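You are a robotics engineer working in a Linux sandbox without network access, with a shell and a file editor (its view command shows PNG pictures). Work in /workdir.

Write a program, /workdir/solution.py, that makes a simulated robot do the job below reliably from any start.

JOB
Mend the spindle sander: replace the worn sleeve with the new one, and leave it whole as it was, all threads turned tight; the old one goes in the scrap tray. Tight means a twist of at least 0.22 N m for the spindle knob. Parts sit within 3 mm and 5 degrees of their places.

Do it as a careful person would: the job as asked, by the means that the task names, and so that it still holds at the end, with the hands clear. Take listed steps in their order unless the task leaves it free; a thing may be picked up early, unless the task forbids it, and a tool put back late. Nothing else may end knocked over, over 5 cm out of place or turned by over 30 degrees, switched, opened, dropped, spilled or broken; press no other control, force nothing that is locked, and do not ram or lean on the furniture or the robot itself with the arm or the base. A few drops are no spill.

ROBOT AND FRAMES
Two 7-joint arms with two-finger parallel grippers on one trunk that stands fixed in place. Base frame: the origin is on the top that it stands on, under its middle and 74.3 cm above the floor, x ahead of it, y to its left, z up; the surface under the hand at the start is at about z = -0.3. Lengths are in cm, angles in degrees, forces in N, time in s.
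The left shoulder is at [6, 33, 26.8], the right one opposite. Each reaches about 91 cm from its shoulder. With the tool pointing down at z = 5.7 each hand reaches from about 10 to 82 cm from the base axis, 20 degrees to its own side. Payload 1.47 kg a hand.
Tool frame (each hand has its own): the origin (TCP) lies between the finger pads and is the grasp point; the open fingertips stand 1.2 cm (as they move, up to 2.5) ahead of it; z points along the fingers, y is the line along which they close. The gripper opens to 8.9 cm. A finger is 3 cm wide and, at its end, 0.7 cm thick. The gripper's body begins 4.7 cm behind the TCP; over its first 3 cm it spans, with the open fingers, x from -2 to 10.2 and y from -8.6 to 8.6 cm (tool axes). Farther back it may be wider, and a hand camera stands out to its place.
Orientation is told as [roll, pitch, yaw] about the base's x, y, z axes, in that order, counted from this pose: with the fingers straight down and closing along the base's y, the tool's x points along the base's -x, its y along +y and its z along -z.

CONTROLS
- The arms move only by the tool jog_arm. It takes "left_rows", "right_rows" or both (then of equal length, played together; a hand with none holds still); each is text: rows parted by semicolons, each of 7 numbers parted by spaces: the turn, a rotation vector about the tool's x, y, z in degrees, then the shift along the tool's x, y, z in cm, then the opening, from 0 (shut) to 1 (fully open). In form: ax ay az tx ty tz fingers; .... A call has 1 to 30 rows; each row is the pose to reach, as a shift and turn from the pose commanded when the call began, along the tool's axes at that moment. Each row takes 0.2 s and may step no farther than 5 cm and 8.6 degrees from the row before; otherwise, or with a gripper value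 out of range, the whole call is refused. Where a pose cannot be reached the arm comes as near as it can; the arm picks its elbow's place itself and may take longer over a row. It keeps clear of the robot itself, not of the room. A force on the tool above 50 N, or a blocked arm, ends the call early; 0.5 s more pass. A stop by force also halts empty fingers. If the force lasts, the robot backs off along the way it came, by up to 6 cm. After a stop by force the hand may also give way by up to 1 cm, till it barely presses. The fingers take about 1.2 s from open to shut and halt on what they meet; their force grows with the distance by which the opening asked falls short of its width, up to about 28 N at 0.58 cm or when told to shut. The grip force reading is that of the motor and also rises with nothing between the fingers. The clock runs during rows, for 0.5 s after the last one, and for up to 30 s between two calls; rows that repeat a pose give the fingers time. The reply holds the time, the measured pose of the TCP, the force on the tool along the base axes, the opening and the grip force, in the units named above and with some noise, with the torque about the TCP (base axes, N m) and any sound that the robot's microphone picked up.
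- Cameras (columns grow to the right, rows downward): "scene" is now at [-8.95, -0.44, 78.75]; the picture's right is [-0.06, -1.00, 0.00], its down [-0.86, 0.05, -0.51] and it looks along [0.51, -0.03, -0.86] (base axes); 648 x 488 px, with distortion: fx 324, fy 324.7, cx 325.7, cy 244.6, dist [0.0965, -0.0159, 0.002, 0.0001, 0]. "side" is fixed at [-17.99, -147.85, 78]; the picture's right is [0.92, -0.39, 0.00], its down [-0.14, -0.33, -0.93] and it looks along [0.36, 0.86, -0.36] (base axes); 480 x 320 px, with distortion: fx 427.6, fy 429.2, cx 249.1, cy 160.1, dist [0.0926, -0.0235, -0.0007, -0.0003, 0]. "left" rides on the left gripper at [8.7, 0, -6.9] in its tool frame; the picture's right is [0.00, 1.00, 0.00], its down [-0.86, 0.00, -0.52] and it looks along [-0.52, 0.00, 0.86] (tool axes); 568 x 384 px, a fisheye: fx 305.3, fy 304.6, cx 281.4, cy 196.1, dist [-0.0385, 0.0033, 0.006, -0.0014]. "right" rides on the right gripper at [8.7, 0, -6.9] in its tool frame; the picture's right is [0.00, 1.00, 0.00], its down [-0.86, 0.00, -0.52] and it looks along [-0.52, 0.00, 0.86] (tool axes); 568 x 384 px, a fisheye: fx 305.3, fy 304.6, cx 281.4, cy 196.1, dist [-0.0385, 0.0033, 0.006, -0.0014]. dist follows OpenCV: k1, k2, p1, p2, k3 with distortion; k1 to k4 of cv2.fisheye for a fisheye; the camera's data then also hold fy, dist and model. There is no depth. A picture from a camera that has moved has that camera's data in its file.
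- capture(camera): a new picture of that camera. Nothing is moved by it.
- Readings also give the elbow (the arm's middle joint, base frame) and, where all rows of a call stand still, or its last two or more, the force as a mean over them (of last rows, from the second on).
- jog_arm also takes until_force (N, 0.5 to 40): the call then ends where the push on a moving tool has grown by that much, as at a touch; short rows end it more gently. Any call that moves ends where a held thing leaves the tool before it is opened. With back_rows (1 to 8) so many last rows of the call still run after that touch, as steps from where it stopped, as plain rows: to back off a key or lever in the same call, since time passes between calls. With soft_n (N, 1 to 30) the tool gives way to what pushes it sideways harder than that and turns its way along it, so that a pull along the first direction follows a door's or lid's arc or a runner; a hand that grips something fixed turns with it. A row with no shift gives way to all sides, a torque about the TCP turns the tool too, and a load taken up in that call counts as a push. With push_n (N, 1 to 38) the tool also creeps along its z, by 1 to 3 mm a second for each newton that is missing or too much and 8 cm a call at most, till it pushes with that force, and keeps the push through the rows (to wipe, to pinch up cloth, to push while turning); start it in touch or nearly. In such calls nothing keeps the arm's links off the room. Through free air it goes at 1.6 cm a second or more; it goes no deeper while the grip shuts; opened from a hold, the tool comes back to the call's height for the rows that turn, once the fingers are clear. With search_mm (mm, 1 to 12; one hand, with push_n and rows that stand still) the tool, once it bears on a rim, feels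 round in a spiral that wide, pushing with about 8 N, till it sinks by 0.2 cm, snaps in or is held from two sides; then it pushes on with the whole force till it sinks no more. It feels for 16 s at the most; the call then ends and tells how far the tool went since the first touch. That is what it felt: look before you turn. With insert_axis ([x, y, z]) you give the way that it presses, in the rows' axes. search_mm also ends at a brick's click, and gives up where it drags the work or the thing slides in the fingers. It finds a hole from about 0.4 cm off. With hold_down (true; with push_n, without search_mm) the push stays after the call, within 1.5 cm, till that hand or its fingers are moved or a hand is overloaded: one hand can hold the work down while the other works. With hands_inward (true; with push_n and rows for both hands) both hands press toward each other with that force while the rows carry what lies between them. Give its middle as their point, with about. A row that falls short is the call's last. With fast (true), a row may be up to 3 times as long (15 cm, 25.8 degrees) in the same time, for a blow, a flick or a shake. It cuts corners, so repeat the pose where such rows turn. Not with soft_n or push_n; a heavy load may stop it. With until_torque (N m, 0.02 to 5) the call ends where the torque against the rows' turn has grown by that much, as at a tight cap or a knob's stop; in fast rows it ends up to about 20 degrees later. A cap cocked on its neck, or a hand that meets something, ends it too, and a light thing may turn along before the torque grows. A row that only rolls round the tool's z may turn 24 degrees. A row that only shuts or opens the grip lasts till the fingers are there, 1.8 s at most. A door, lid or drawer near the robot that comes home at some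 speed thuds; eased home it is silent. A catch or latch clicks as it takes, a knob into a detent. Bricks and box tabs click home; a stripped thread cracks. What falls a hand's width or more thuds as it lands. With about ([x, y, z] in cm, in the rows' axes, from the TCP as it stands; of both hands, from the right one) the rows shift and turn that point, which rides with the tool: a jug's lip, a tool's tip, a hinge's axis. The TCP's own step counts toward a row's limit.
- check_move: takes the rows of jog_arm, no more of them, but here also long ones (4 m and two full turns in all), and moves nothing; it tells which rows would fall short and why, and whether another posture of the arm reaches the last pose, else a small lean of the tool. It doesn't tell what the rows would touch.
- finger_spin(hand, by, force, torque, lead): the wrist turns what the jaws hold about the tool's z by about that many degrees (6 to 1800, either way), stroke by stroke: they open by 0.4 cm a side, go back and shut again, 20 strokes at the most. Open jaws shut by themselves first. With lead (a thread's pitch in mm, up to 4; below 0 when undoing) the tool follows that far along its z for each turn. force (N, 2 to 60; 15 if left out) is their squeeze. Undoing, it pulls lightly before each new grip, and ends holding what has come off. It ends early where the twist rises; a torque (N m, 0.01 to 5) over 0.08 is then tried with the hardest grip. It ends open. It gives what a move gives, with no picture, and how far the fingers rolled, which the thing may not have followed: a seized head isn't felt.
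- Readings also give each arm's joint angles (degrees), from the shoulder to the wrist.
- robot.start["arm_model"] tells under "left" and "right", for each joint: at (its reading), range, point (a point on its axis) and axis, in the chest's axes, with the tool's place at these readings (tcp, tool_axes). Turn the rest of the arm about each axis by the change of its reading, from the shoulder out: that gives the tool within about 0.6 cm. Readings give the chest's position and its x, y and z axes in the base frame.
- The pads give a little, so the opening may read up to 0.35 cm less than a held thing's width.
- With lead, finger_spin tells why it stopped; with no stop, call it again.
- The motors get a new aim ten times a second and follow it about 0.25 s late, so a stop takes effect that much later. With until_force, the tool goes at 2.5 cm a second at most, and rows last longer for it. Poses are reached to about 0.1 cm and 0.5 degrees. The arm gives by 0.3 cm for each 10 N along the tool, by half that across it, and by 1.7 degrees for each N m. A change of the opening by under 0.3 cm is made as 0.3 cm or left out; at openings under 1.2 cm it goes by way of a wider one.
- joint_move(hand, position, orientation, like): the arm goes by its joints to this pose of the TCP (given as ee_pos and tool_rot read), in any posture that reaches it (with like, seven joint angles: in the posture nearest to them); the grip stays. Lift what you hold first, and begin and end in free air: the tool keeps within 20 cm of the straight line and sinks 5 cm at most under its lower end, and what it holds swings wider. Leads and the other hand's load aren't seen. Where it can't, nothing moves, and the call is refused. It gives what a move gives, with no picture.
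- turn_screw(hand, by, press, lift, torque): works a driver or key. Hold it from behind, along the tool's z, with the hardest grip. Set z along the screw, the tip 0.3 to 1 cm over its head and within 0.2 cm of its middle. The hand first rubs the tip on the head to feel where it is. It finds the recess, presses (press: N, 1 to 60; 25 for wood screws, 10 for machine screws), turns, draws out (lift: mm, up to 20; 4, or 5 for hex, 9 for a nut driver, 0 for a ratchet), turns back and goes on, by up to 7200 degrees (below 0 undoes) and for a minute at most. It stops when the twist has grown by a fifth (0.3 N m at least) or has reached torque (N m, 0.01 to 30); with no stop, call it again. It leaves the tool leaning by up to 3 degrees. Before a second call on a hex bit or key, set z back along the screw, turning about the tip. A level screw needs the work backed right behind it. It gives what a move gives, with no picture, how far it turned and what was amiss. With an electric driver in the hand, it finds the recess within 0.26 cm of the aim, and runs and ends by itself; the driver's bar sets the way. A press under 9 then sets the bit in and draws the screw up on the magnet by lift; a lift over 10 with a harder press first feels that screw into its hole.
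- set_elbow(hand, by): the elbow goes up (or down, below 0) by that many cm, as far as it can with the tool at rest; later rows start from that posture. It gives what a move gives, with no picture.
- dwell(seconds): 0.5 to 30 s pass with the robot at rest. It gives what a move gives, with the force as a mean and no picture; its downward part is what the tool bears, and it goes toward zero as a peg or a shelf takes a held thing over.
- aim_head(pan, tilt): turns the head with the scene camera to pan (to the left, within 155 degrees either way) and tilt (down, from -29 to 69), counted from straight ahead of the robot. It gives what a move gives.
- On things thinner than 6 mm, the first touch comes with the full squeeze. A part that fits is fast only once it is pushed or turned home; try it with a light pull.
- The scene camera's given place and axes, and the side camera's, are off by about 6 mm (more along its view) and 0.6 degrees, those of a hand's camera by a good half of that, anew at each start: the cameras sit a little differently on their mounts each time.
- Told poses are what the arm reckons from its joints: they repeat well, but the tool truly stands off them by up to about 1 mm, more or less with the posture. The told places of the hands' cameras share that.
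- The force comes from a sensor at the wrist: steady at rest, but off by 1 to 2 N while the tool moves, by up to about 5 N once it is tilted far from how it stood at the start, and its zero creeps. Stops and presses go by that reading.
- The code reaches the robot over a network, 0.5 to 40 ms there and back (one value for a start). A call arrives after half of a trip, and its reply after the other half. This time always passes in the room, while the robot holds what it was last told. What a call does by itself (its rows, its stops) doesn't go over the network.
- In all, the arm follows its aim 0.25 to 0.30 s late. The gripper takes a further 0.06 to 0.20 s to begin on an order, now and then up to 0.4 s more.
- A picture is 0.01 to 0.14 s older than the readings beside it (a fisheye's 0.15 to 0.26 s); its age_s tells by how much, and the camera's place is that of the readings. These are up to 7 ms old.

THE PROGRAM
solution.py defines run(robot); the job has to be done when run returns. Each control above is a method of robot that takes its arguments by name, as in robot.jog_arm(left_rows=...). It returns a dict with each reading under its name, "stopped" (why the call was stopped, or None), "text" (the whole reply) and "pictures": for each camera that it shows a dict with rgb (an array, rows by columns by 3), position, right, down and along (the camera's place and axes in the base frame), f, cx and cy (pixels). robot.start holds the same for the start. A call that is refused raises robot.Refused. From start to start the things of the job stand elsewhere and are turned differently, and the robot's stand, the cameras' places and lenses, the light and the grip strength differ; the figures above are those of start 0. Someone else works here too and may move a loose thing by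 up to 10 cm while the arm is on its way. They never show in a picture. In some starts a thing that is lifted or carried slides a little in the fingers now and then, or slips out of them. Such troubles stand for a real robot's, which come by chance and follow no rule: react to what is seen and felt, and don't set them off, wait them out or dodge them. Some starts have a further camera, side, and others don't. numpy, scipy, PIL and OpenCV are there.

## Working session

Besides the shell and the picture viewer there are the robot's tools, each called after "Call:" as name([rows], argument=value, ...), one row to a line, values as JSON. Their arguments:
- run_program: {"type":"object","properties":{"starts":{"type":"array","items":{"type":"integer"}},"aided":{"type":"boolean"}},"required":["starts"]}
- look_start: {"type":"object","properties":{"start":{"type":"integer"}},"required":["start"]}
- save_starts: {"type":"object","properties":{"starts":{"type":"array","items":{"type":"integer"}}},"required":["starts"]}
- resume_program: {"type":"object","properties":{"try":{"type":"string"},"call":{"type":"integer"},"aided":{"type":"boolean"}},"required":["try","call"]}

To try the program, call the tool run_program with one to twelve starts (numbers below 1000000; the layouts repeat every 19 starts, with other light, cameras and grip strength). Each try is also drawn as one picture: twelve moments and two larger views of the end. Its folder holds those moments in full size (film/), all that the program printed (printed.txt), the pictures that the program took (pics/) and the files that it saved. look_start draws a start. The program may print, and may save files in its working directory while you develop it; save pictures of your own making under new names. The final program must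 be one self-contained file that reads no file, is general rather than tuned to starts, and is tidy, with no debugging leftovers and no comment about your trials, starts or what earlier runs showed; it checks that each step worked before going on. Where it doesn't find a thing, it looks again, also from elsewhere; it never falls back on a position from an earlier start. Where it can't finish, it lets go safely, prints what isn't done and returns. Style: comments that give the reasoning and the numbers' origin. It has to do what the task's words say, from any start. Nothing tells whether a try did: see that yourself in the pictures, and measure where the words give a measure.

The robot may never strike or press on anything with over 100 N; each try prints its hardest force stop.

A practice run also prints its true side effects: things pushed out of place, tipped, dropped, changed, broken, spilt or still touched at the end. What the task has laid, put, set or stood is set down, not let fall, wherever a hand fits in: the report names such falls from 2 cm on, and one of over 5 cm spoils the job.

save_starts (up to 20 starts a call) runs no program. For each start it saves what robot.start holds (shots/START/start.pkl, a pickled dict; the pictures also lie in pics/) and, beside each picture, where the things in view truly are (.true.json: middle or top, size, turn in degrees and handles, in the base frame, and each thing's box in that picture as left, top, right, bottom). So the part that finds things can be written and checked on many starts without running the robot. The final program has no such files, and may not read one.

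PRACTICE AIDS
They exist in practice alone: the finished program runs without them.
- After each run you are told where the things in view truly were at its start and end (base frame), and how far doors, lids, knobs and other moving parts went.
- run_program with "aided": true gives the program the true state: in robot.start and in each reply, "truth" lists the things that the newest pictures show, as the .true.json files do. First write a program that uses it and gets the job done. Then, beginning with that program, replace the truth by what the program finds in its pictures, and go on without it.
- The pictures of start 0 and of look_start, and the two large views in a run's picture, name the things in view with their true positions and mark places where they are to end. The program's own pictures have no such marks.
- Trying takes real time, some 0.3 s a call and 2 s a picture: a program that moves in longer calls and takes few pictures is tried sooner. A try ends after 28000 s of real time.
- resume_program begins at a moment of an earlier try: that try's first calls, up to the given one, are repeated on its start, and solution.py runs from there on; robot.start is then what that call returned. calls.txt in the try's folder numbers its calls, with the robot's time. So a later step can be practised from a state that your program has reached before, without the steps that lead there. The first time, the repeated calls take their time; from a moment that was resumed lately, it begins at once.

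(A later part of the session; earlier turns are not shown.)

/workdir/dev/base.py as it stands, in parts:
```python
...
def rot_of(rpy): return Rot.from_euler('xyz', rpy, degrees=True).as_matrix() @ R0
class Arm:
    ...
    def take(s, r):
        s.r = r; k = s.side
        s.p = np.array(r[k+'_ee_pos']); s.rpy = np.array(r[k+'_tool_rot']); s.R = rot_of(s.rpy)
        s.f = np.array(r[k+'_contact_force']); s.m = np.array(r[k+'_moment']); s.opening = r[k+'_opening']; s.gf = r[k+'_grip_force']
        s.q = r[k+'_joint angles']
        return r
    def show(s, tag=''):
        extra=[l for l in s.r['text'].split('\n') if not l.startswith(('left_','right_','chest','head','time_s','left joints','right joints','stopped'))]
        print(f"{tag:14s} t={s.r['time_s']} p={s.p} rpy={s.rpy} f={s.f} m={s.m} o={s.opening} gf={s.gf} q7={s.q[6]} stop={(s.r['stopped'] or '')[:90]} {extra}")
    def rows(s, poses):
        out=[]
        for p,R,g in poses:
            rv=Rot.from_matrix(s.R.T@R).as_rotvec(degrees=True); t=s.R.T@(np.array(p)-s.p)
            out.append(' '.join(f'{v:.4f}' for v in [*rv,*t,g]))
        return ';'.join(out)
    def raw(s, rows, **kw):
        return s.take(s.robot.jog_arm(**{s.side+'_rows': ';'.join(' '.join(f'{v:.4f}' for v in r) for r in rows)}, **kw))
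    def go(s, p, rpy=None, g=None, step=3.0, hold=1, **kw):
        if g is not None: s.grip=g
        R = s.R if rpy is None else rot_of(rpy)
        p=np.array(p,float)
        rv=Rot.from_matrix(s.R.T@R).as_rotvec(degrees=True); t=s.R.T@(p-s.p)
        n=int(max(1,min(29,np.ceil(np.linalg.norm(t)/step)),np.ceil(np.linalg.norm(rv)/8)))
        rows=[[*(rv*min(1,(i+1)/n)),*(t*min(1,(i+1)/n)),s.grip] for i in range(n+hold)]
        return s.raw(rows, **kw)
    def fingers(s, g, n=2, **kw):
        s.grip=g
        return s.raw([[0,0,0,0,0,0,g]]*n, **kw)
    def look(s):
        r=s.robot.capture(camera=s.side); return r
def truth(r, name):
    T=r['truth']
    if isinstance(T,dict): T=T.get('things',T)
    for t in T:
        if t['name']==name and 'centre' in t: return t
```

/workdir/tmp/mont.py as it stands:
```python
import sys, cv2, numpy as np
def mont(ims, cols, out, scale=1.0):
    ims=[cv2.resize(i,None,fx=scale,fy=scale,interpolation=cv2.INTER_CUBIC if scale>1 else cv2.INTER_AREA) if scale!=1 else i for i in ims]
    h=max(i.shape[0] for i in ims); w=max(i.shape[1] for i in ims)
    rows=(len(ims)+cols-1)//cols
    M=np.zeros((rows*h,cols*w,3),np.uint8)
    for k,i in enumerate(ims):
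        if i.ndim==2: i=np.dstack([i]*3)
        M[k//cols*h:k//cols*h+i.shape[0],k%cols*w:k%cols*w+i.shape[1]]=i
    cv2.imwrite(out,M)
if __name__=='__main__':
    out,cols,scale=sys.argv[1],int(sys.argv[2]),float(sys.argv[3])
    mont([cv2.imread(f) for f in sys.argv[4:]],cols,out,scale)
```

View /workdir/tmp/m.png

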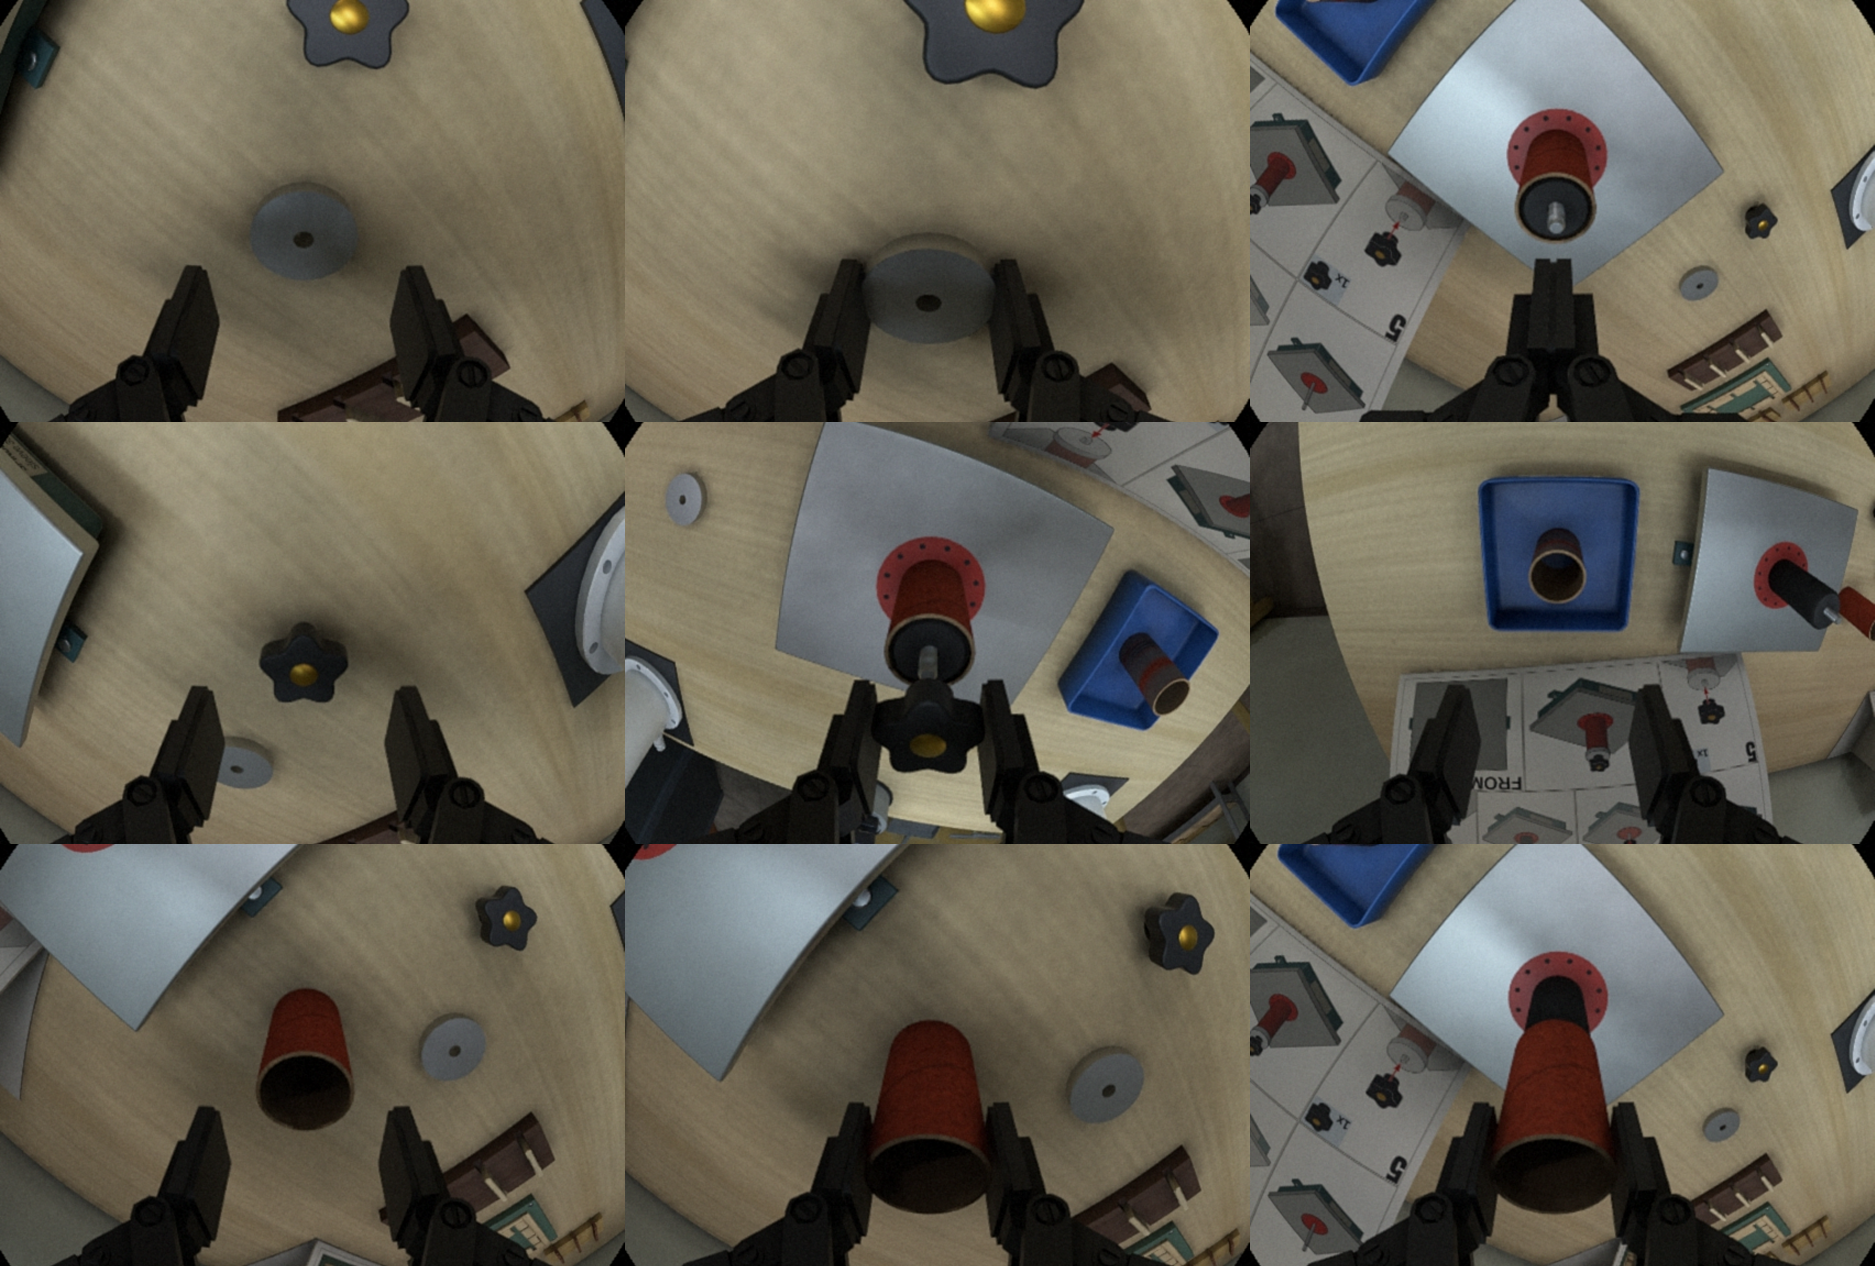

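```bash
cd /workdir
cat > dev/e7.py <<'E'
def run(robot):
    r=robot.dwell(seconds=0.5); robot.start.update(r)
    L,R=Arm(robot,'left'),Arm(robot,'right'); L.grip=0
    c=np.array([34.0,0.53]); z0=-0.3
    def T(*names):
        r=L.look()
        for n in names: print('     ',list({k:v for k,v in (truth(r,n) or {}).items() if k!='size'}.values()))
        return r
    def S(tag): print(tag,L.p,L.rpy,L.f,L.m[2],L.opening,(L.r['stopped'] or '')[:110])
    for i in range(4): L.go([*c,17],[0,0,45]); S('same')
    for i in range(4): L.raw([[0,0,0,0.02,0,0,0]]); S('x+.02')
    for off in (0.1,0.2,0.3):
        L.go([*L.p[:2],17],[0,0,45],step=0.5); L.go([*(c+[off,0]),16.2],[0,0,45]); L.go([*(c+[off,0]),14.2],[0,0,45],step=0.1,until_force=3); S(f'off {off}'); T('drum washer')
    L.raw([[0,0,0,0,0,0,0]]*3,push_n=5,search_mm=5); L.show('search'); T('drum washer')
    L.go([*L.p[:2],13.5],[0,0,45],step=0.1,until_force=2); S('seat'); T('drum washer')
    L.fingers(0.7); L.go([*c,22],[0,0,45]); k=[24.4,20.4]
    L.go([*k,22],[0,0,45]); L.go([*k,7],[0,0,45]); r=T('spindle knob'); t=truth(r,'spindle knob'); a=np.radians(t['yaw']); k=np.array(t['centre'][:2])-0.15*np.array([np.cos(a),np.sin(a)])
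    L.go([*k,2.8],[0,0,45],step=1); L.fingers(0,3)
    L.go([*k,22],[0,0,45]); L.go([*c,22],[0,0,200]); L.go([*c,18],[0,0,280]);L.go([*c,18],[0,0,280]); T('spindle knob')
    L.go([*c,15],[0,0,280],step=0.1,until_force=2); S('touch')
    for s in range(9):
        L.raw([[0,0,16*(i+1),0,0,0.125*16*(i+1)/360,0] for i in range(18)],until_torque=0.12,**({'push_n':3} if s==0 else {})); S(f'turn {L.r["time_s"]}')
        if L.r['stopped']: break
        L.fingers(0.56,1); z=L.p[2]
        L.raw([[0,0,-24*(i+1),0,0,0,0.56] for i in range(12)]); L.go([*c,z],[0,0,280],hold=0); L.fingers(0,1)
    T('spindle knob')
    for i in range(14):
        L.raw([[0,0,2,0,0,0,0]]*3); print(L.rpy[2],L.m[2],end=' | ')
        if abs(L.m[2])>0.42: break
    T('spindle knob','drum washer')
E
cat dev/base.py dev/e7.py > solution.py
```

```text
(no output)
```

Call:
resume_program(try="007_start0", call=136, aided=true)

```text
start 0: the program ran to its end; ended at 495 s after 82 calls; force stops 0; side effects: sleeve knob is still touched; picture: runs/009_start0/film.png
truly, at the start (base frame, cm): new sleeve middle [37.9, 17.8, 3.5], turned 21.0 degrees; drum washer middle [34.0, 0.5, 12.3], turned -91.0 degrees; spindle knob middle [34.0, 0.4, 14.0], turned -91.0 degrees; worn sleeve middle [34.0, 0.5, 8.1], turned -91.0 degrees; scrap tray top [33.7, -21.5, 0.1], turned -91.0 degrees; leaflet middle [56.5, -19.7, 13.0], turned -85.0 degrees; scrap tray middle [33.7, -21.5, 1.7], turned -91.0 degrees
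truly, at the end (base frame, cm): rubber drum middle [34.0, 0.5, 8.1], turned -91.0 degrees; new sleeve middle [34.0, 0.5, 8.1], turned 15.0 degrees; drum washer middle [34.1, 0.5, 12.3], turned -90.0 degrees; spindle knob middle [33.9, 0.7, 14.0], turned 107.0 degrees; worn sleeve middle [33.8, -21.5, 3.9], turned -136.0 degrees; scrap tray top [33.7, -21.5, 0.1], turned -91.0 degrees; scrap tray middle [33.7, -21.5, 1.7], turned -91.0 degrees; leaflet middle [56.5, -19.7, 13.0], turned -85.0 degrees; pale diagonal middle [36.3, 42.0, 1.6], turned -91.0 degrees; pale diagonal middle [31.8, 42.1, 1.6], turned -91.0 degrees; pale diagonal middle [40.8, 41.9, 1.6], turned -91.0 degrees; diagonal holder middle [38.5, 42.0, 0.5], turned -91.0 degrees
ed by as much as was asked; the commanded pose now li
      ['drum washer', [34.1, 0.5, 13.9], -90.0, 0, [13.4, 14.4]]
off 0.2 [34.17  0.5  15.98] [-0.1 -0.5 45. ] [0.4 0.4 0.7] 0.02 4.64 stopped in row 5 (left hand): the force on the tool changed by as much as was asked; the commanded pose now li
      ['drum washer', [34.2, 0.5, 14.0], -90.0, 1, [13.5, 14.4]]
off 0.3 [34.36  0.45 15.97] [ 0.   0.2 45.4] [0.2 0.4 0.8] 0.01 4.64 stopped in row 5 (left hand): the force on the tool changed by as much as was asked; the commanded pose now li
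      ['drum washer', [34.3, 0.4, 14.0], -90.0, 0, [13.5, 14.4]]
search         t=375.9 p=[34.07  0.62 14.23] rpy=[ 0.   0.2 45.5] f=[0.3 0.5 0.6] m=[-0.07  0.08  0.02] o=4.64 gf=27.9 q7=-85.3 stop=stopped in row 3 (left hand): it sank and bears again, or is held from two sides; the comm ['the left tool went since the first touch: [-0.3, 0.21, -1.75]']
      ['drum washer', [34.1, 0.6, 12.3], -90.0, 0, [11.9, 12.8]]
seat [34.06  0.61 14.23] [ 0.   0.2 45.4] [0.2 0.7 0.8] 0.01 4.64 stopped in row 1 (left hand): the force on the tool changed by as much as was asked; the commanded pose now li
      ['drum washer', [34.1, 0.5, 12.3], -90.0, 0, [11.9, 12.8]]
      ['spindle knob', [24.4, 20.4, 0.9], -135.0, 0, [-0.3, 2.2]]
      ['spindle knob', [34.0, 0.4, 16.1], 100.0, 2, [14.8, 17.4]]
touch [34.01  0.48 16.78] [  0.   0. -80.] [ 0.1  0.4 -0.1] 0.02 3.8 stopped in row 14 (left hand): the force on the tool changed by as much as was asked; the commanded pose now l
turn 406.6 [33.88  0.51 16.65] [-0.1  0.1 -8.2] [-2.   0.7  1.9] 0.01 3.8 
turn 418.7 [33.97  0.51 16.49] [-0.2  0.  -8. ] [0.  0.5 0.5] 0.04 3.8 
turn 430.1 [34.    0.48 16.36] [ 0.3  0.1 -8.4] [-2.8  0.7  1. ] 0.05 3.8 
turn 441.6 [33.96  0.5  16.25] [-0.1 -0.1 -8.4] [-2.5  1.3  1.1] 0.06 3.8 
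turn 453.8 [33.92  0.54 16.25] [-0.2  0.1 -8.6] [-2.1 -1.7  0.6] 0.04 3.8 
turn 464.7 [33.94  0.51 16.17] [ 0.4  0.  -8.6] [-2.7  0.1  1.1] 0.05 3.8 
turn 477.4 [33.92  0.56 16.15] [-0.2  0.1 -8.3] [-3.   0.8  1.4] 0.05 3.8 
turn 486.6 [33.93  0.58 16.13] [  0.2  -0.2 151.5] [0.3 0.3 1.2] -0.13 3.8 stopped in row 10 (left hand): the torque grew by the amount asked; the commanded pose is now the measured one
      ['spindle knob', [33.9, 0.7, 14.0], 117.0, 0, [12.8, 15.3]]
150.0 0.25 | 148.1 0.1 | 146.0 0.04 | 144.4 0.08 | 142.4 0.21 | 140.3 0.48 |       ['spindle knob', [33.9, 0.7, 14.0], 108.0, 0, [12.8, 15.3]]
      ['drum washer', [34.1, 0.5, 12.3], -90.0, 0, [11.9, 12.8]]
```

```bash
cd /workdir; head -n 10 runs/009_start0/printed.txt | cut -c1-100; grep -n jog runs/009_start0/calls.txt | tail -n 9 | tr '\n' '|'; python3 -c "
import sys,glob; sys.path.insert(0,'tmp')
from mont import *
F=sorted(glob.glob('runs/009_start0/pics/*left.png'))[-8:]; G=sorted(glob.glob('runs/008_start0/pics/*left.png'))[-13:]; H=sorted(glob.glob('runs/006_start0/pics/*left.png'))[-12:]; I=sorted(glob.glob('runs/007_start0/pics/*left.png'))[-2:]
def c(f): 
    i=cv2.imread(f)[120:340,180:380].astype(float); return np.clip(255*(i/200)**0.6,0,255).astype(np.uint8)
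mont([c(f) for f in [G[2],G[3],I[0],I[1],F[5],F[6],H[8],H[9]]],4,'tmp/m.png',2.3)"
```

```text
same [34.   0.5 17. ] [ 0.  -0.5 44.9] [ 0.   0.3 -0.2] 0.01 4.64 
same [34.02  0.53 16.97] [ 0.   0.2 45. ] [ 0.1  0.3 -0.1] 0.01 4.64 
same [34.02  0.52 16.98] [ 0.   0.2 45. ] [0.4 0.3 0. ] 0.02 4.64 
same [34.02  0.52 16.98] [ 0.   0.2 45. ] [0.3 0.3 0. ] 0.01 4.64 
x+.02 [33.94  0.54 17.07] [ 0.   0.2 45. ] [ 0.3  0.2 -0.2] 0.01 4.64 
x+.02 [33.94  0.54 17.05] [ 0.   0.2 45. ] [ 0.2  0.4 -0.3] 0.01 4.64 
x+.02 [33.94  0.54 17.05] [ 0.   0.2 45. ] [ 0.3  0.4 -0.2] 0.01 4.64 
x+.02 [33.94  0.54 17.05] [ 0.   0.2 45. ] [ 0.3  0.2 -0.3] 0.01 4.64 
off 0.1 [34.08  0.5  15.91] [ 0.   0.2 45. ] [0.3 0.6 0.5] 0.02 4.64 stopped in row 6 (left hand): t
      ['drum washer', [34.1, 0.5, 13.9], -90.0, 0, [13.4, 14.4]]
208:208 482.4 s jog_arm|209:209 483.8 s jog_arm|210:210 486.6 s jog_arm|212:212 487.8 s jog_arm|213:213 489.0 s jog_arm|214:214 491.2 s jog_arm|215:215 492.4 s jog_arm|216:216 493.6 s jog_arm|217:217 494.8 s jog_arm|
```

View /workdir/tmp/m.png

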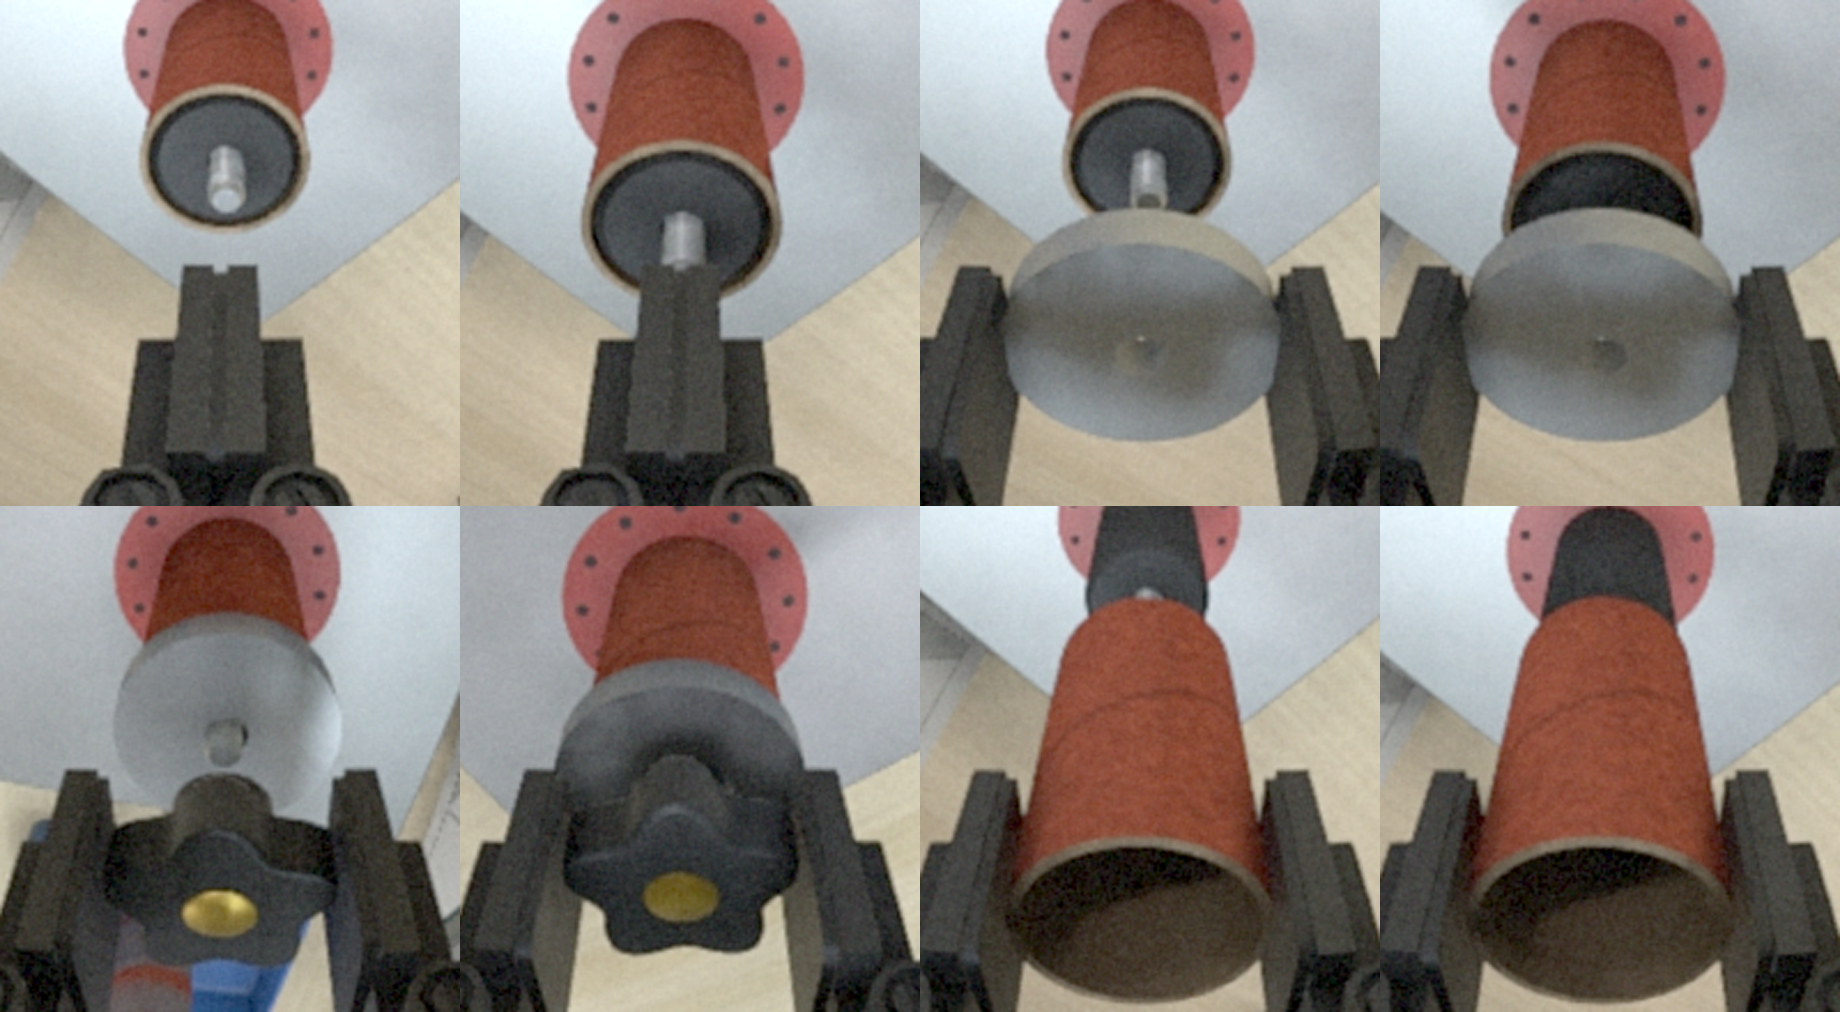

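```bash
cd /workdir; cat > dev/e8.py <<'E'
def run(robot):
    r=robot.dwell(seconds=0.5); robot.start.update(r)
    L,R=Arm(robot,'left'),Arm(robot,'right'); L.grip=0
    def T(*names):
        r=L.look()
        for n in names: print('     ',list({k:v for k,v in (truth(r,n) or {}).items() if k!='size'}.values()))
        return r
    def X(): return [l for l in L.r['text'].split('\n') if not l.startswith(('left','right','chest','head','time_s'))] or ''
    L.raw([[0,0,10*(i+1),0,0,0,0] for i in range(9)]); L.show('90')
    L.raw([[0,0,3*(i+1),0,0,0,0] for i in range(30)],until_torque=0.15); L.show('slow'); T('spindle knob')
    for i in range(14):
        L.raw([[0,0,1.5,0,0,0,0]]*3); print(L.rpy[2],L.m[2],X(),end=' | ')
        if L.m[2]>0.45: break
    T('spindle knob')
    L.take(robot.dwell(seconds=3)); print('dwell',L.m)
    L.fingers(0.56); T('spindle knob'); L.fingers(0); print('regrip',L.m)
    for i in range(12):
        L.raw([[0,0,-1,0,0,0,0]]*3); print(L.rpy[2],L.m[2],X(),end=' | ')
    T('spindle knob')
    for i in range(30):
        L.raw([[0,0,2,0,0,0,0]]*3); print(L.rpy[2],L.m[2],L.opening,X(),end=' | ')
        if i%10==9: T('spindle knob')
E
cat dev/base.py dev/e8.py > solution.py
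```

```text
(no output)
```

Call:
resume_program(try="009_start0", call=209, aided=true)

```text
start 0: the program ran to its end; ended at 548 s after 56 calls; force stops 0; side effects: sleeve knob is still touched; picture: runs/010_start0/film.png
truly, at the start (base frame, cm): new sleeve middle [37.9, 17.8, 3.5], turned 21.0 degrees; drum washer middle [34.0, 0.5, 12.3], turned -91.0 degrees; spindle knob middle [34.0, 0.4, 14.0], turned -91.0 degrees; worn sleeve middle [34.0, 0.5, 8.1], turned -91.0 degrees; scrap tray top [33.7, -21.5, 0.1], turned -91.0 degrees; leaflet middle [56.5, -19.7, 13.0], turned -85.0 degrees; scrap tray middle [33.7, -21.5, 1.7], turned -91.0 degrees
truly, at the end (base frame, cm): rubber drum middle [34.0, 0.5, 8.1], turned -91.0 degrees; new sleeve middle [34.0, 0.5, 8.1], turned 13.0 degrees; drum washer middle [34.1, 0.6, 12.3], turned -93.0 degrees; spindle knob middle [34.1, 0.6, 14.0], turned 11.0 degrees; worn sleeve middle [33.8, -21.5, 3.9], turned -136.0 degrees; scrap tray top [33.7, -21.5, 0.1], turned -91.0 degrees; scrap tray middle [33.7, -21.5, 1.7], turned -91.0 degrees; leaflet middle [56.5, -19.7, 13.0], turned -85.0 degrees; pale diagonal middle [36.3, 42.0, 1.6], turned -91.0 degrees; pale diagonal middle [31.8, 42.1, 1.6], turned -91.0 degrees; pale diagonal middle [40.8, 41.9, 1.6], turned -91.0 degrees; diagonal holder middle [38.5, 42.0, 0.5], turned -91.0 degrees
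90             t=486.7 p=[33.89  0.41 15.97] rpy=[ -0.2  -0.4 -94.9] f=[-3.5  0.5  0.3] m=[-0.1  -0.13  0.51] o=3.8 gf=27.9 q7=91.1 stop= []
slow           t=488.7 p=[33.77  0.46 15.93] rpy=[  -0.2   -0.5 -113.4] f=[0.5 2.5 0.6] m=[ 0.02  0.2  -0.31] o=3.72 gf=28.0 q7=74.2 stop=stopped in row 8 (left hand): the torque grew by the amount asked; the commanded pose is n []
      ['spindle knob', [34.1, 0.6, 14.0], 15.0, 0, [12.8, 15.3]]
-113.6 0.49  |       ['spindle knob', [34.1, 0.6, 14.0], 14.0, 0, [12.8, 15.3]]
dwell [-0.35 -0.38  0.37]
      ['spindle knob', [34.1, 0.6, 14.0], 14.0, 0, [12.8, 15.3]]
regrip [-0.34 -0.27  0.23]
-113.5 -0.11  | -112.7 -0.25  | -111.9 -0.05  | -110.9 -0.17  | -110.0 -0.3  | -109.0 -0.39  | -108.2 -0.3  | -107.1 -0.35  | -106.1 -0.44  | -105.2 -0.32  | -104.3 -0.48  | -103.0 -0.49  |       ['spindle knob', [34.1, 0.6, 14.0], 20.0, 0, [12.8, 15.3]]
-103.9 0.02 3.72  | -106.1 0.08 3.67  | -107.6 0.57 3.72  | -109.4 0.43 3.72  | -111.4 0.45 3.76  | -113.4 0.5 3.76  | -115.7 0.46 3.76  | -117.6 0.57 3.8  | -119.5 0.41 3.8  | -121.5 0.45 3.8  |       ['spindle knob', [34.1, 0.6, 14.0], 17.0, 0, [12.8, 15.3]]
-123.5 0.37 3.8  | -125.6 0.35 3.8  | -127.8 0.39 3.8  | -130.0 0.3 3.8  | -131.9 0.3 3.8  | -134.0 0.49 3.8  | -135.9 0.5 3.8  | -137.6 0.43 3.8  | -139.8 0.33 3.8  | -141.9 0.27 3.76  |       ['spindle knob', [34.1, 0.6, 14.0], 14.0, 0, [12.8, 15.3]]
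-143.9 0.34 3.76  | -145.9 0.22 3.72  | -147.7 0.42 3.67  | -149.3 0.71 3.72  | -151.5 0.5 3.72  | -153.2 0.66 3.72  | -155.4 0.41 3.76  | -157.6 0.63 3.76  | -159.4 0.68 3.8  | -161.4 0.59 3.8  |       ['spindle knob', [34.1, 0.6, 14.0], 11.0, 0, [12.8, 15.3]]
```

```bash
cd /workdir
cat > dev/collect.py <<'E'
def run(robot):
    LOG=[]
    try: job(robot,LOG)
    finally: pickle.dump(LOG,open('log.pkl','wb'))
class Lost(Exception): pass
def job(robot,LOG):
    L,R=Arm(robot,'left'),Arm(robot,'right')
    TR={}
    def upd(r):
        for t in r['truth']:
            if 'centre' in t: TR[t['name']]=t
    upd(robot.start)
    def pic(tag,cam='left'):
        r=robot.capture(camera=cam); upd(r); p=dict(r['pictures'][cam]); p['rgb']=cv2.imencode('.png',p['rgb'])[1]
        LOG.append(dict(tag=tag,cam=cam,pic=p,p=L.p.copy(),R=L.R.copy(),o=L.opening,truth=r['truth']))
    def brief(n): t=TR[n]; return (t['centre'],t['yaw'],t['tilt'])
    w=TR['drum washer']; c=np.array(w['centre'][:2]); z0=w['foot_top_z'][0]-12.2
    R.go([20,-58,36],[0,0,-45]); L.take(R.r)
    L.go([*c,z0+34],[0,0,45]); pic('cal')
    for yaw,h in ((0,25),(90,20),(180,25),(270,20)):
        L.go([*c,z0+h],[0,0,yaw]); pic('cal')
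    L.go([*c,z0+25],[0,0,135]); pic('cal'); L.go([*c,z0+19],[0,0,45]); pic('cal')
    L.fingers(0,1); L.go([*c,z0+17],[0,0,45],step=0.1,until_force=2.5); print('touch',round(L.p[2]-z0,2)); L.go([*c,z0+19.5],[0,0,45]); L.fingers(0.6,1)
    yaw=(TR['spindle knob']['yaw']+90+20)%72-20
    L.go([*c,z0+16.3],[0,0,yaw]); pic('knob open')
    tl=TR['spindle knob']; side=np.sign(np.dot(L.R[:2,1],[np.cos(np.radians(tl['yaw'])),np.sin(np.radians(tl['yaw']))]))
    def tcp(yaw,z): return np.array([*c,z])+rot_of([0,0,yaw])[:,1]*0.14*side
    z=z0+16.3
    for s in range(10):
        L.go(tcp(yaw,z),[0,0,yaw],hold=0); L.fingers(0,1)
        if s==0: pic('knob grip'); L.show('grip')
        L.raw([[0,0,-18*(i+1),0,0,-0.125*18*(i+1)/360,0] for i in range(16)],about=[0,-0.14*side,0]); z+=0.1; f=L.f.copy(); zz=L.p[2]
        if s>=4:
            L.raw([[0,0,0,0,0,-0.1*(i+1),0] for i in range(6)],until_force=5)
            if not L.r['stopped']: print('free after',s+1,f); break
        L.fingers(0.58,1); L.raw([[0,0,24*(i+1),0,0,0,0.58] for i in range(12)])
    def mv(p,yaw=45,**k):
        o=L.opening; L.go(p,[0,0,yaw],**k)
        if L.opening<o-0.25 or L.gf<1.5 or (L.r['stopped'] and 'changed by as much' not in L.r['stopped']): L.show('LOST'); raise Lost()
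    def inhand(n):
        pic('held '+n); t=TR[n]; d=L.R.T@(np.array(t['centre'])-L.p); print('  held',n,d.round(2),t['tilt'],L.opening,L.gf); return np.array(t['centre'])-L.p
    H={'spindle knob':1.95,'drum washer':1.9,'worn sleeve':3.3,'new sleeve':3.3}
    def grab(n):
        L.fingers(0.8,1); L.go([*L.p[:2],max(L.p[2],z0+20)]); pic('scene','scene'); p=np.array(TR[n]['centre'])
        L.go([*p[:2],z0+22],[0,0,45]); pic('far '+n); 
        for k in range(3):
            p=np.array(TR[n]['centre']); L.go(p+[0,0,H[n]+7],[0,0,45]); pic('near '+n)
            if np.linalg.norm(p-TR[n]['centre'])<0.3: break
            print('MOVED',n,p,brief(n))
        if 10<TR[n]['tilt']<170 or (n=='spindle knob' and TR[n]['tilt']>10):
            L.go(p+[0,0,H[n]+10],[0,0,135]); pic('near '+n); raise RuntimeError('tipped '+n)
        p=np.array(TR[n]['centre']); yaw=45 if n!='spindle knob' else (TR[n]['yaw']+90-10)%72+10
        L.go(p+[0,0,H[n]+3],[0,0,yaw],g=0.68); L.go(p+[0,0,H[n]],[0,0,yaw],step=0.5,until_force=6); L.fingers(3.88/8.88 if 'sleeve' in n else 0,1); inhand(n); return yaw
    ns=np.array(TR['new sleeve']['centre'][:2])
    cand=[c+[dx,dy] for dy in (16,22) for dx in (0,8,-8,14)]
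    cand=[q for q in cand if np.linalg.norm(q-ns)>11 and np.linalg.norm(q-[6,33])>17]+[c+[-15,4],c+[-15,-5]]
    def task(n,dest,zs,first=False):
        for k in range(4):
            try:
                y=L.rpy[2] if first and k==0 else grab(n)
                hi=z0+(23 if 'sleeve' in n else 19.5)
                mv([*L.p[:2],hi],y,step=1.2); inhand(n)
                if first and k==0: mv(L.p,165)
                D=dest() ; mv([*D,hi]); d=inhand(n); D=dest()
                if n=='spindle knob': a=np.radians(TR[n]['yaw']); d[:2]-=0.14*np.array([np.cos(a),np.sin(a)])
                D=D-d[:2]; hh={'spindle knob':1.25,'drum washer':.45}.get(n,3.8)-d[2]
                mv([*D,z0+zs[0]+hh+0.6],step=2); inhand(n); mv([*D,z0+zs[1]+hh-0.4],step=0.15,until_force=2.5)
                if L.p[2]-z0-hh>zs[1]+0.4: print('  search',round(L.p[2]-z0-hh,2)); L.raw([[0,0,0,0,0,0,L.grip]]*3,push_n=4,search_mm=5); mv([*L.p[:2],z0+zs[1]+hh-0.4],step=0.15,until_force=2.5)
                L.fingers(0.7,1); L.go(L.p+[0,0,8]); pic('put '+n); print('put',n,brief(n)); return
            except Lost:
                L.take(robot.dwell(seconds=2)); pic('lost '+n); pic('scene','scene'); print('   now',brief(n))
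    try:
        task('spindle knob',lambda:cand[0],(0,0),True)
        task('drum washer',lambda:cand[1],(0,0))
        task('worn sleeve',lambda:np.array(TR['scrap tray']['centre'][:2]),(0.4,0.4))
        task('new sleeve',lambda:c,(12.2,4.6))
        task('drum washer',lambda:c,(13.8,12.2))
        task('spindle knob',lambda:c,(13.8,13.6))
    except RuntimeError as e: print(e)
E
cat dev/base.py dev/collect.py > solution.py
```

```text
(no output)
```

Call:
run_program(starts=[1,2,3], aided=true)

```text
start 1: the program ran to its end; ended at 273 s after 213 calls; force stops 0; side effects: none; picture: runs/011_start1/film.png
truly, at the start (base frame, cm): new sleeve middle [17.1, 27.2, 3.2], turned -20.0 degrees; drum washer middle [22.2, 4.1, 12.0], turned -87.0 degrees; spindle knob middle [22.2, 4.0, 13.7], turned -87.0 degrees; worn sleeve middle [22.2, 4.1, 7.8], turned -87.0 degrees; scrap tray top [23.2, -17.8, -0.2], turned -87.0 degrees; leaflet middle [43.6, -21.1, 12.6], turned -85.0 degrees; pale diagonal middle [31.1, 46.1, 1.3], turned -87.0 degrees; pale diagonal middle [26.6, 45.9, 1.3], turned -87.0 degrees; pale diagonal middle [22.1, 45.7, 1.3], turned -87.0 degrees; diagonal holder middle [24.3, 45.8, 0.2], turned -87.0 degrees; pale diagonal middle [17.6, 45.5, 1.3], turned -87.0 degrees
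truly, at the end (base frame, cm): rubber drum middle [22.2, 4.1, 7.7], turned -87.0 degrees; new sleeve middle [17.1, 27.2, 3.2], turned -20.0 degrees; drum washer middle [22.2, 4.1, 12.0], turned -88.0 degrees; spindle knob middle [22.1, 4.0, 14.4], turned -117.0 degrees; worn sleeve middle [23.2, -17.8, 3.6], turned -87.0 degrees; scrap tray top [23.2, -17.8, -0.2], turned -87.0 degrees; scrap tray middle [23.2, -17.8, 1.4], turned -87.0 degrees; leaflet middle [43.6, -21.1, 12.6], turned -85.0 degrees
touch 18.02
grip           t=38.8 p=[22.29  3.99 15.67] rpy=[0.1 0.1 3. ] f=[-0.2  1.6  0.9] m=[-0.01  0.01 -0.01] o=3.69 gf=27.7 q7=-117.5 stop= []
free after 7 [ 0.2 -0.6 -0.1]
  held spindle knob [0.16 0.04 1.92] 0 3.69 27.5
  held spindle knob [0.21 0.05 2.  ] 0 3.69 28.2
  held spindle knob [0.13 0.12 2.01] 0 3.69 27.8
put spindle knob ([30.1, 20.0, 0.6], -117.0, 0)
  held drum washer [-0.05 -0.02  1.96] 0 4.68 27.2
  held drum washer [-0.1   0.01  1.88] 0 4.68 27.4
  held drum washer [-0.05 -0.04  1.9 ] 0 4.68 27.3
  held drum washer [-0.03  0.07  1.89] 0 4.68 27.5
put drum washer ([36.2, 20.1, -0.2], -88.0, 0)
  held worn sleeve [-0.01 -0.02  3.26] 0 4.11 5.9
  held worn sleeve [0.   0.01 3.35] 0 4.11 5.4
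  held worn sleeve [-0.05  0.03  3.28] 0 4.11 5.1
  held worn sleeve [0.04 0.01 3.36] 0 4.11 5.2
put worn sleeve ([23.2, -17.8, 3.6], -87.0, 0)
  held new sleeve [-1.    1.62 13.77] 0 3.87 0.0
LOST           t=186.1 p=[17.45 25.29 22.46] rpy=[ 0.1  0.4 45. ] f=[-0.6 -0.2 -0.4] m=[ 0.02 -0.1   0.01] o=3.87 gf=0.0 q7=-115.7 stop= []
   now ([17.1, 27.2, 3.2], -20.0, 0)
  held new sleeve [-0.81  1.01 13.96] 0 3.87 0.0
LOST           t=199.9 p=[17.38 25.91 22.46] rpy=[ 0.   0.1 44.9] f=[-0.1 -0.1 -0.2] m=[ 0.02 -0.03  0.01] o=3.87 gf=0.0 q7=-125.4 stop= ['stops so far: 2']
   now ([17.1, 27.2, 3.2], -20.0, 0)
  held new sleeve [-0.72  1.04 18.52] 0 3.93 0.0
LOST           t=211.1 p=[17.27 25.92 22.38] rpy=[-0.1 -0.1 45.1] f=[-0.6 -0.3 -0.1] m=[ 0.02 -0.1   0.01] o=3.93 gf=0.1 q7=-127.2 stop= ['stops so far: 2']
   now ([17.1, 27.2, 3.2], -20.0, 0)
  held new sleeve [-0.62  0.96 18.5 ] 0 3.93 0.2
LOST           t=222.5 p=[17.37 26.   22.33] rpy=[-0.3 -0.2 45.2] f=[-0.4 -0.2  0. ] m=[ 0.02 -0.07  0.01] o=3.93 gf=0.2 q7=-128.5 stop= ['stops so far: 3']
   now ([17.1, 27.2, 3.2], -20.0, 0)
  held drum washer [-0.05 -0.01  1.95] 0 4.68 27.1
  held drum washer [-0.02 -0.    1.91] 0 4.68 27.0
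  held drum washer [-0.06  0.06  1.95] 0 4.68 27.4
  held drum washer [0.   0.02 1.94] 0 4.68 27.1
put drum washer ([22.2, 4.1, 12.0], -88.0, 0)
  held spindle knob [0.07 0.14 1.96] 0 3.69 27.9
  held spindle knob [0.09 0.12 1.95] 0 3.69 27.2
  held spindle knob [0.08 0.1  1.9 ] 0 3.69 27.7
  held spindle knob [0.09 0.15 1.98] 0 3.69 27.7
put spindle knob ([22.1, 4.0, 14.4], -117.0, 0)

start 2: the program ran to its end; ended at 243 s after 174 calls; force stops 0; side effects: none; picture: runs/011_start2/film.png
truly, at the start (base frame, cm): new sleeve middle [43.6, 23.3, 3.8], turned -58.0 degrees; drum washer middle [32.8, 1.1, 12.6], turned -94.0 degrees; spindle knob middle [32.8, 1.0, 14.3], turned -94.0 degrees; worn sleeve middle [32.8, 1.1, 8.4], turned -94.0 degrees; scrap tray top [31.1, -20.8, 0.4], turned -94.0 degrees; leaflet middle [58.2, -25.9, 13.2], turned -93.0 degrees; scrap tray middle [31.1, -20.8, 2.0], turned -94.0 degrees; pale diagonal middle [37.8, 42.4, 1.9], turned -94.0 degrees; pale diagonal middle [33.3, 42.7, 1.9], turned -94.0 degrees; pale diagonal middle [42.3, 42.0, 1.9], turned -94.0 degrees; diagonal holder middle [40.0, 42.2, 0.8], turned -94.0 degrees; pale diagonal middle [46.7, 41.7, 1.9], turned -94.0 degrees
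truly, at the end (base frame, cm): new sleeve middle [32.9, 1.1, 8.4], turned -56.0 degrees; drum washer middle [32.8, 1.1, 12.6], turned -93.0 degrees; spindle knob middle [32.7, 1.0, 15.0], turned -117.0 degrees; worn sleeve middle [31.1, -20.8, 4.2], turned -94.0 degrees; scrap tray top [31.1, -20.8, 0.4], turned -94.0 degrees; scrap tray middle [31.1, -20.8, 2.0], turned -94.0 degrees; leaflet middle [58.2, -25.9, 13.2], turned -93.0 degrees
touch 18.02
grip           t=37.6 p=[32.83  1.   16.32] rpy=[ 0.  -0.1 -3.9] f=[0.1 2.3 0.7] m=[ 0.05 -0.01 -0.03] o=3.67 gf=27.3 q7=-133.9 stop= []
free after 7 [1.7 1.4 0.3]
  held spindle knob [0.07 0.01 2.  ] 0 3.67 28.0
  held spindle knob [0.03 0.09 2.  ] 0 3.67 27.6
  held spindle knob [0.08 0.09 2.  ] 0 3.67 28.1
put spindle knob ([32.7, 16.9, 1.2], -117.0, 0)
  held drum washer [0.04 0.02 1.99] 0 4.72 27.1
  held drum washer [0.05 0.02 1.97] 0 4.72 27.1
  held drum washer [-0.01  0.05  1.95] 0 4.72 27.3
  held drum washer [-0.05  0.    1.91] 0 4.72 27.4
put drum washer ([24.8, 17.1, 0.4], -93.0, 0)
  held worn sleeve [0.   0.08 3.31] 0 4.13 4.7
  held worn sleeve [-0.03  0.05  3.39] 0 4.13 4.9
  held worn sleeve [-0.07  0.06  3.37] 0 4.13 4.8
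  held worn sleeve [-0.02  0.07  3.33] 0 4.13 4.9
put worn sleeve ([31.1, -20.8, 4.2], -94.0, 0)
  held new sleeve [-0.13 -0.02  3.31] 0 4.08 4.2
  held new sleeve [-0.09 -0.01  3.52] 0 4.05 4.2
  held new sleeve [-0.1   0.06  3.58] 0 4.05 3.5
  held new sleeve [-0.13  0.03  3.53] 0 4.05 3.6
put new sleeve ([32.9, 1.1, 8.4], -56.0, 0)
  held drum washer [-0.02  0.03  1.92] 0 4.67 27.0
  held drum washer [ 0.05 -0.02  1.89] 0 4.67 27.5
  held drum washer [0.1  0.01 1.96] 0 4.67 27.2
  held drum washer [0.09 0.08 1.91] 0 4.67 27.8
put drum washer ([32.8, 1.1, 12.6], -93.0, 0)
  held spindle knob [0.06 0.09 1.98] 1 3.67 28.2
  held spindle knob [0.03 0.1  1.95] 1 3.67 27.6
  held spindle knob [0.02 0.07 1.62] 0 3.67 27.8
  held spindle knob [0.03 0.15 1.64] 0 3.67 28.0
put spindle knob ([32.7, 1.0, 15.0], -117.0, 0)

start 3: the program ran to its end; ended at 243 s after 174 calls; force stops 0; side effects: none; picture: runs/011_start3/film.png
truly, at the start (base frame, cm): new sleeve middle [25.7, 20.0, 3.2], turned -161.0 degrees; drum washer middle [26.3, 0.5, 12.1], turned -86.0 degrees; spindle knob middle [26.3, 0.4, 13.8], turned -86.0 degrees; worn sleeve middle [26.3, 0.5, 7.8], turned -86.0 degrees; scrap tray top [27.7, -21.4, -0.2], turned -86.0 degrees; leaflet middle [48.4, -23.6, 12.7], turned -86.0 degrees; scrap tray middle [27.7, -21.4, 1.4], turned -86.0 degrees; pale diagonal middle [34.2, 42.7, 1.3], turned -86.0 degrees; pale diagonal middle [29.7, 42.4, 1.3], turned -86.0 degrees
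truly, at the end (base frame, cm): new sleeve middle [26.3, 0.5, 7.8], turned -162.0 degrees; drum washer middle [26.3, 0.6, 12.1], turned -87.0 degrees; spindle knob middle [26.2, 0.4, 14.4], turned -117.0 degrees; worn sleeve middle [27.8, -21.4, 3.6], turned -86.0 degrees; scrap tray top [27.7, -21.4, -0.2], turned -86.0 degrees; scrap tray middle [27.7, -21.4, 1.4], turned -86.0 degrees; leaflet middle [48.4, -23.6, 12.7], turned -86.0 degrees
touch 18.06
grip           t=36.7 p=[26.39  0.41 15.77] rpy=[ 0.3 -0.4  4.1] f=[2.6 1.1 0.2] m=[-0.01  0.03 -0.03] o=3.67 gf=23.8 q7=-118.1 stop= []
free after 7 [0.6 3.1 0.5]
  held spindle knob [0.04 0.08 1.89] 0 3.67 24.0
  held spindle knob [0.08 0.07 1.95] 0 3.67 23.9
  held spindle knob [0.07 0.11 1.87] 1 3.67 24.2
put spindle knob ([40.2, 16.3, 0.7], -117.0, 0)
  held drum washer [ 0.02 -0.    1.89] 0 4.68 23.2
  held drum washer [ 0.03 -0.03  1.87] 0 4.68 23.6
  held drum washer [ 0.04 -0.04  1.93] 0 4.68 23.5
  held drum washer [0.03 0.03 1.88] 0 4.68 23.2
put drum washer ([40.3, 22.6, -0.1], -87.0, 0)
  held worn sleeve [-0.03  0.03  3.31] 0 4.12 4.1
  held worn sleeve [-0.04 -0.06  3.25] 0 4.12 4.6
  held worn sleeve [-0.02  0.    3.21] 0 4.12 4.0
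  held worn sleeve [-0.   -0.05  3.19] 1 4.12 3.9
put worn sleeve ([27.8, -21.4, 3.6], -86.0, 0)
  held new sleeve [0.01 0.   3.28] 0 4.12 4.6
  held new sleeve [0.04 0.04 3.29] 0 4.12 4.6
  held new sleeve [ 0.06 -0.03  3.31] 0 4.12 4.5
  held new sleeve [-0.01  0.    3.27] 0 4.12 4.2
put new sleeve ([26.3, 0.5, 7.8], -162.0, 0)
  held drum washer [-0.01  0.    1.93] 0 4.68 24.0
  held drum washer [0.05 0.02 1.97] 0 4.68 23.6
  held drum washer [ 0.05 -0.05  1.91] 0 4.68 23.0
  held drum washer [ 0.04 -0.01  1.94] 0 4.68 23.3
put drum washer ([26.3, 0.6, 12.1], -87.0, 0)
  held spindle knob [-0.03  0.06  2.04] 1 3.67 23.1
  held spindle knob [-0.02  0.11  2.07] 1 3.67 23.6
  held spindle knob [0.04 0.06 2.02] 1 3.67 22.9
  held spindle knob [0.01 0.05 2.04] 1 3.67 23.3
put spindle knob ([26.2, 0.4, 14.4], -117.0, 0)
```

```bash
cd /workdir; grep -v -E "jog_arm$|capture$" runs/011_start1/calls.txt | head -5; cat > dev/e9.py <<'E'
def run(robot):
    L,R=Arm(robot,'left'),Arm(robot,'right')
    R.go([20,-58,36],[0,0,-45]); R.show('park'); print(R.q); L.take(R.r)
    L.go([26,10,26],[0,0,45]); print(L.q)
    first=True
    for p in ([17.1,27.2],[17.5,20],[14,14],[21,30],[14,0]):
        out=[]
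        for yaw in (-20,0,45,90,135,180,220):
            Rm=rot_of([0,0,yaw])
            r=robot.check_move(left_rows=L.rows([(L.p,Rm,0.7),([*p,22],Rm,0.7),([*p,6.5],Rm,0.7),([*p,2],Rm,0.7)]))
            if first or (p[0]==17.1 and yaw in(135,)): print({k:v for k,v in r.items()})
            first=False
            out.append((yaw,r['text'][:28]))
        print(p,out)
E
cat dev/base.py dev/e9.py > solution.py
```

```text
124 188.6 s dwell
139 202.4 s dwell
154 213.6 s dwell
169 225.1 s dwell
```

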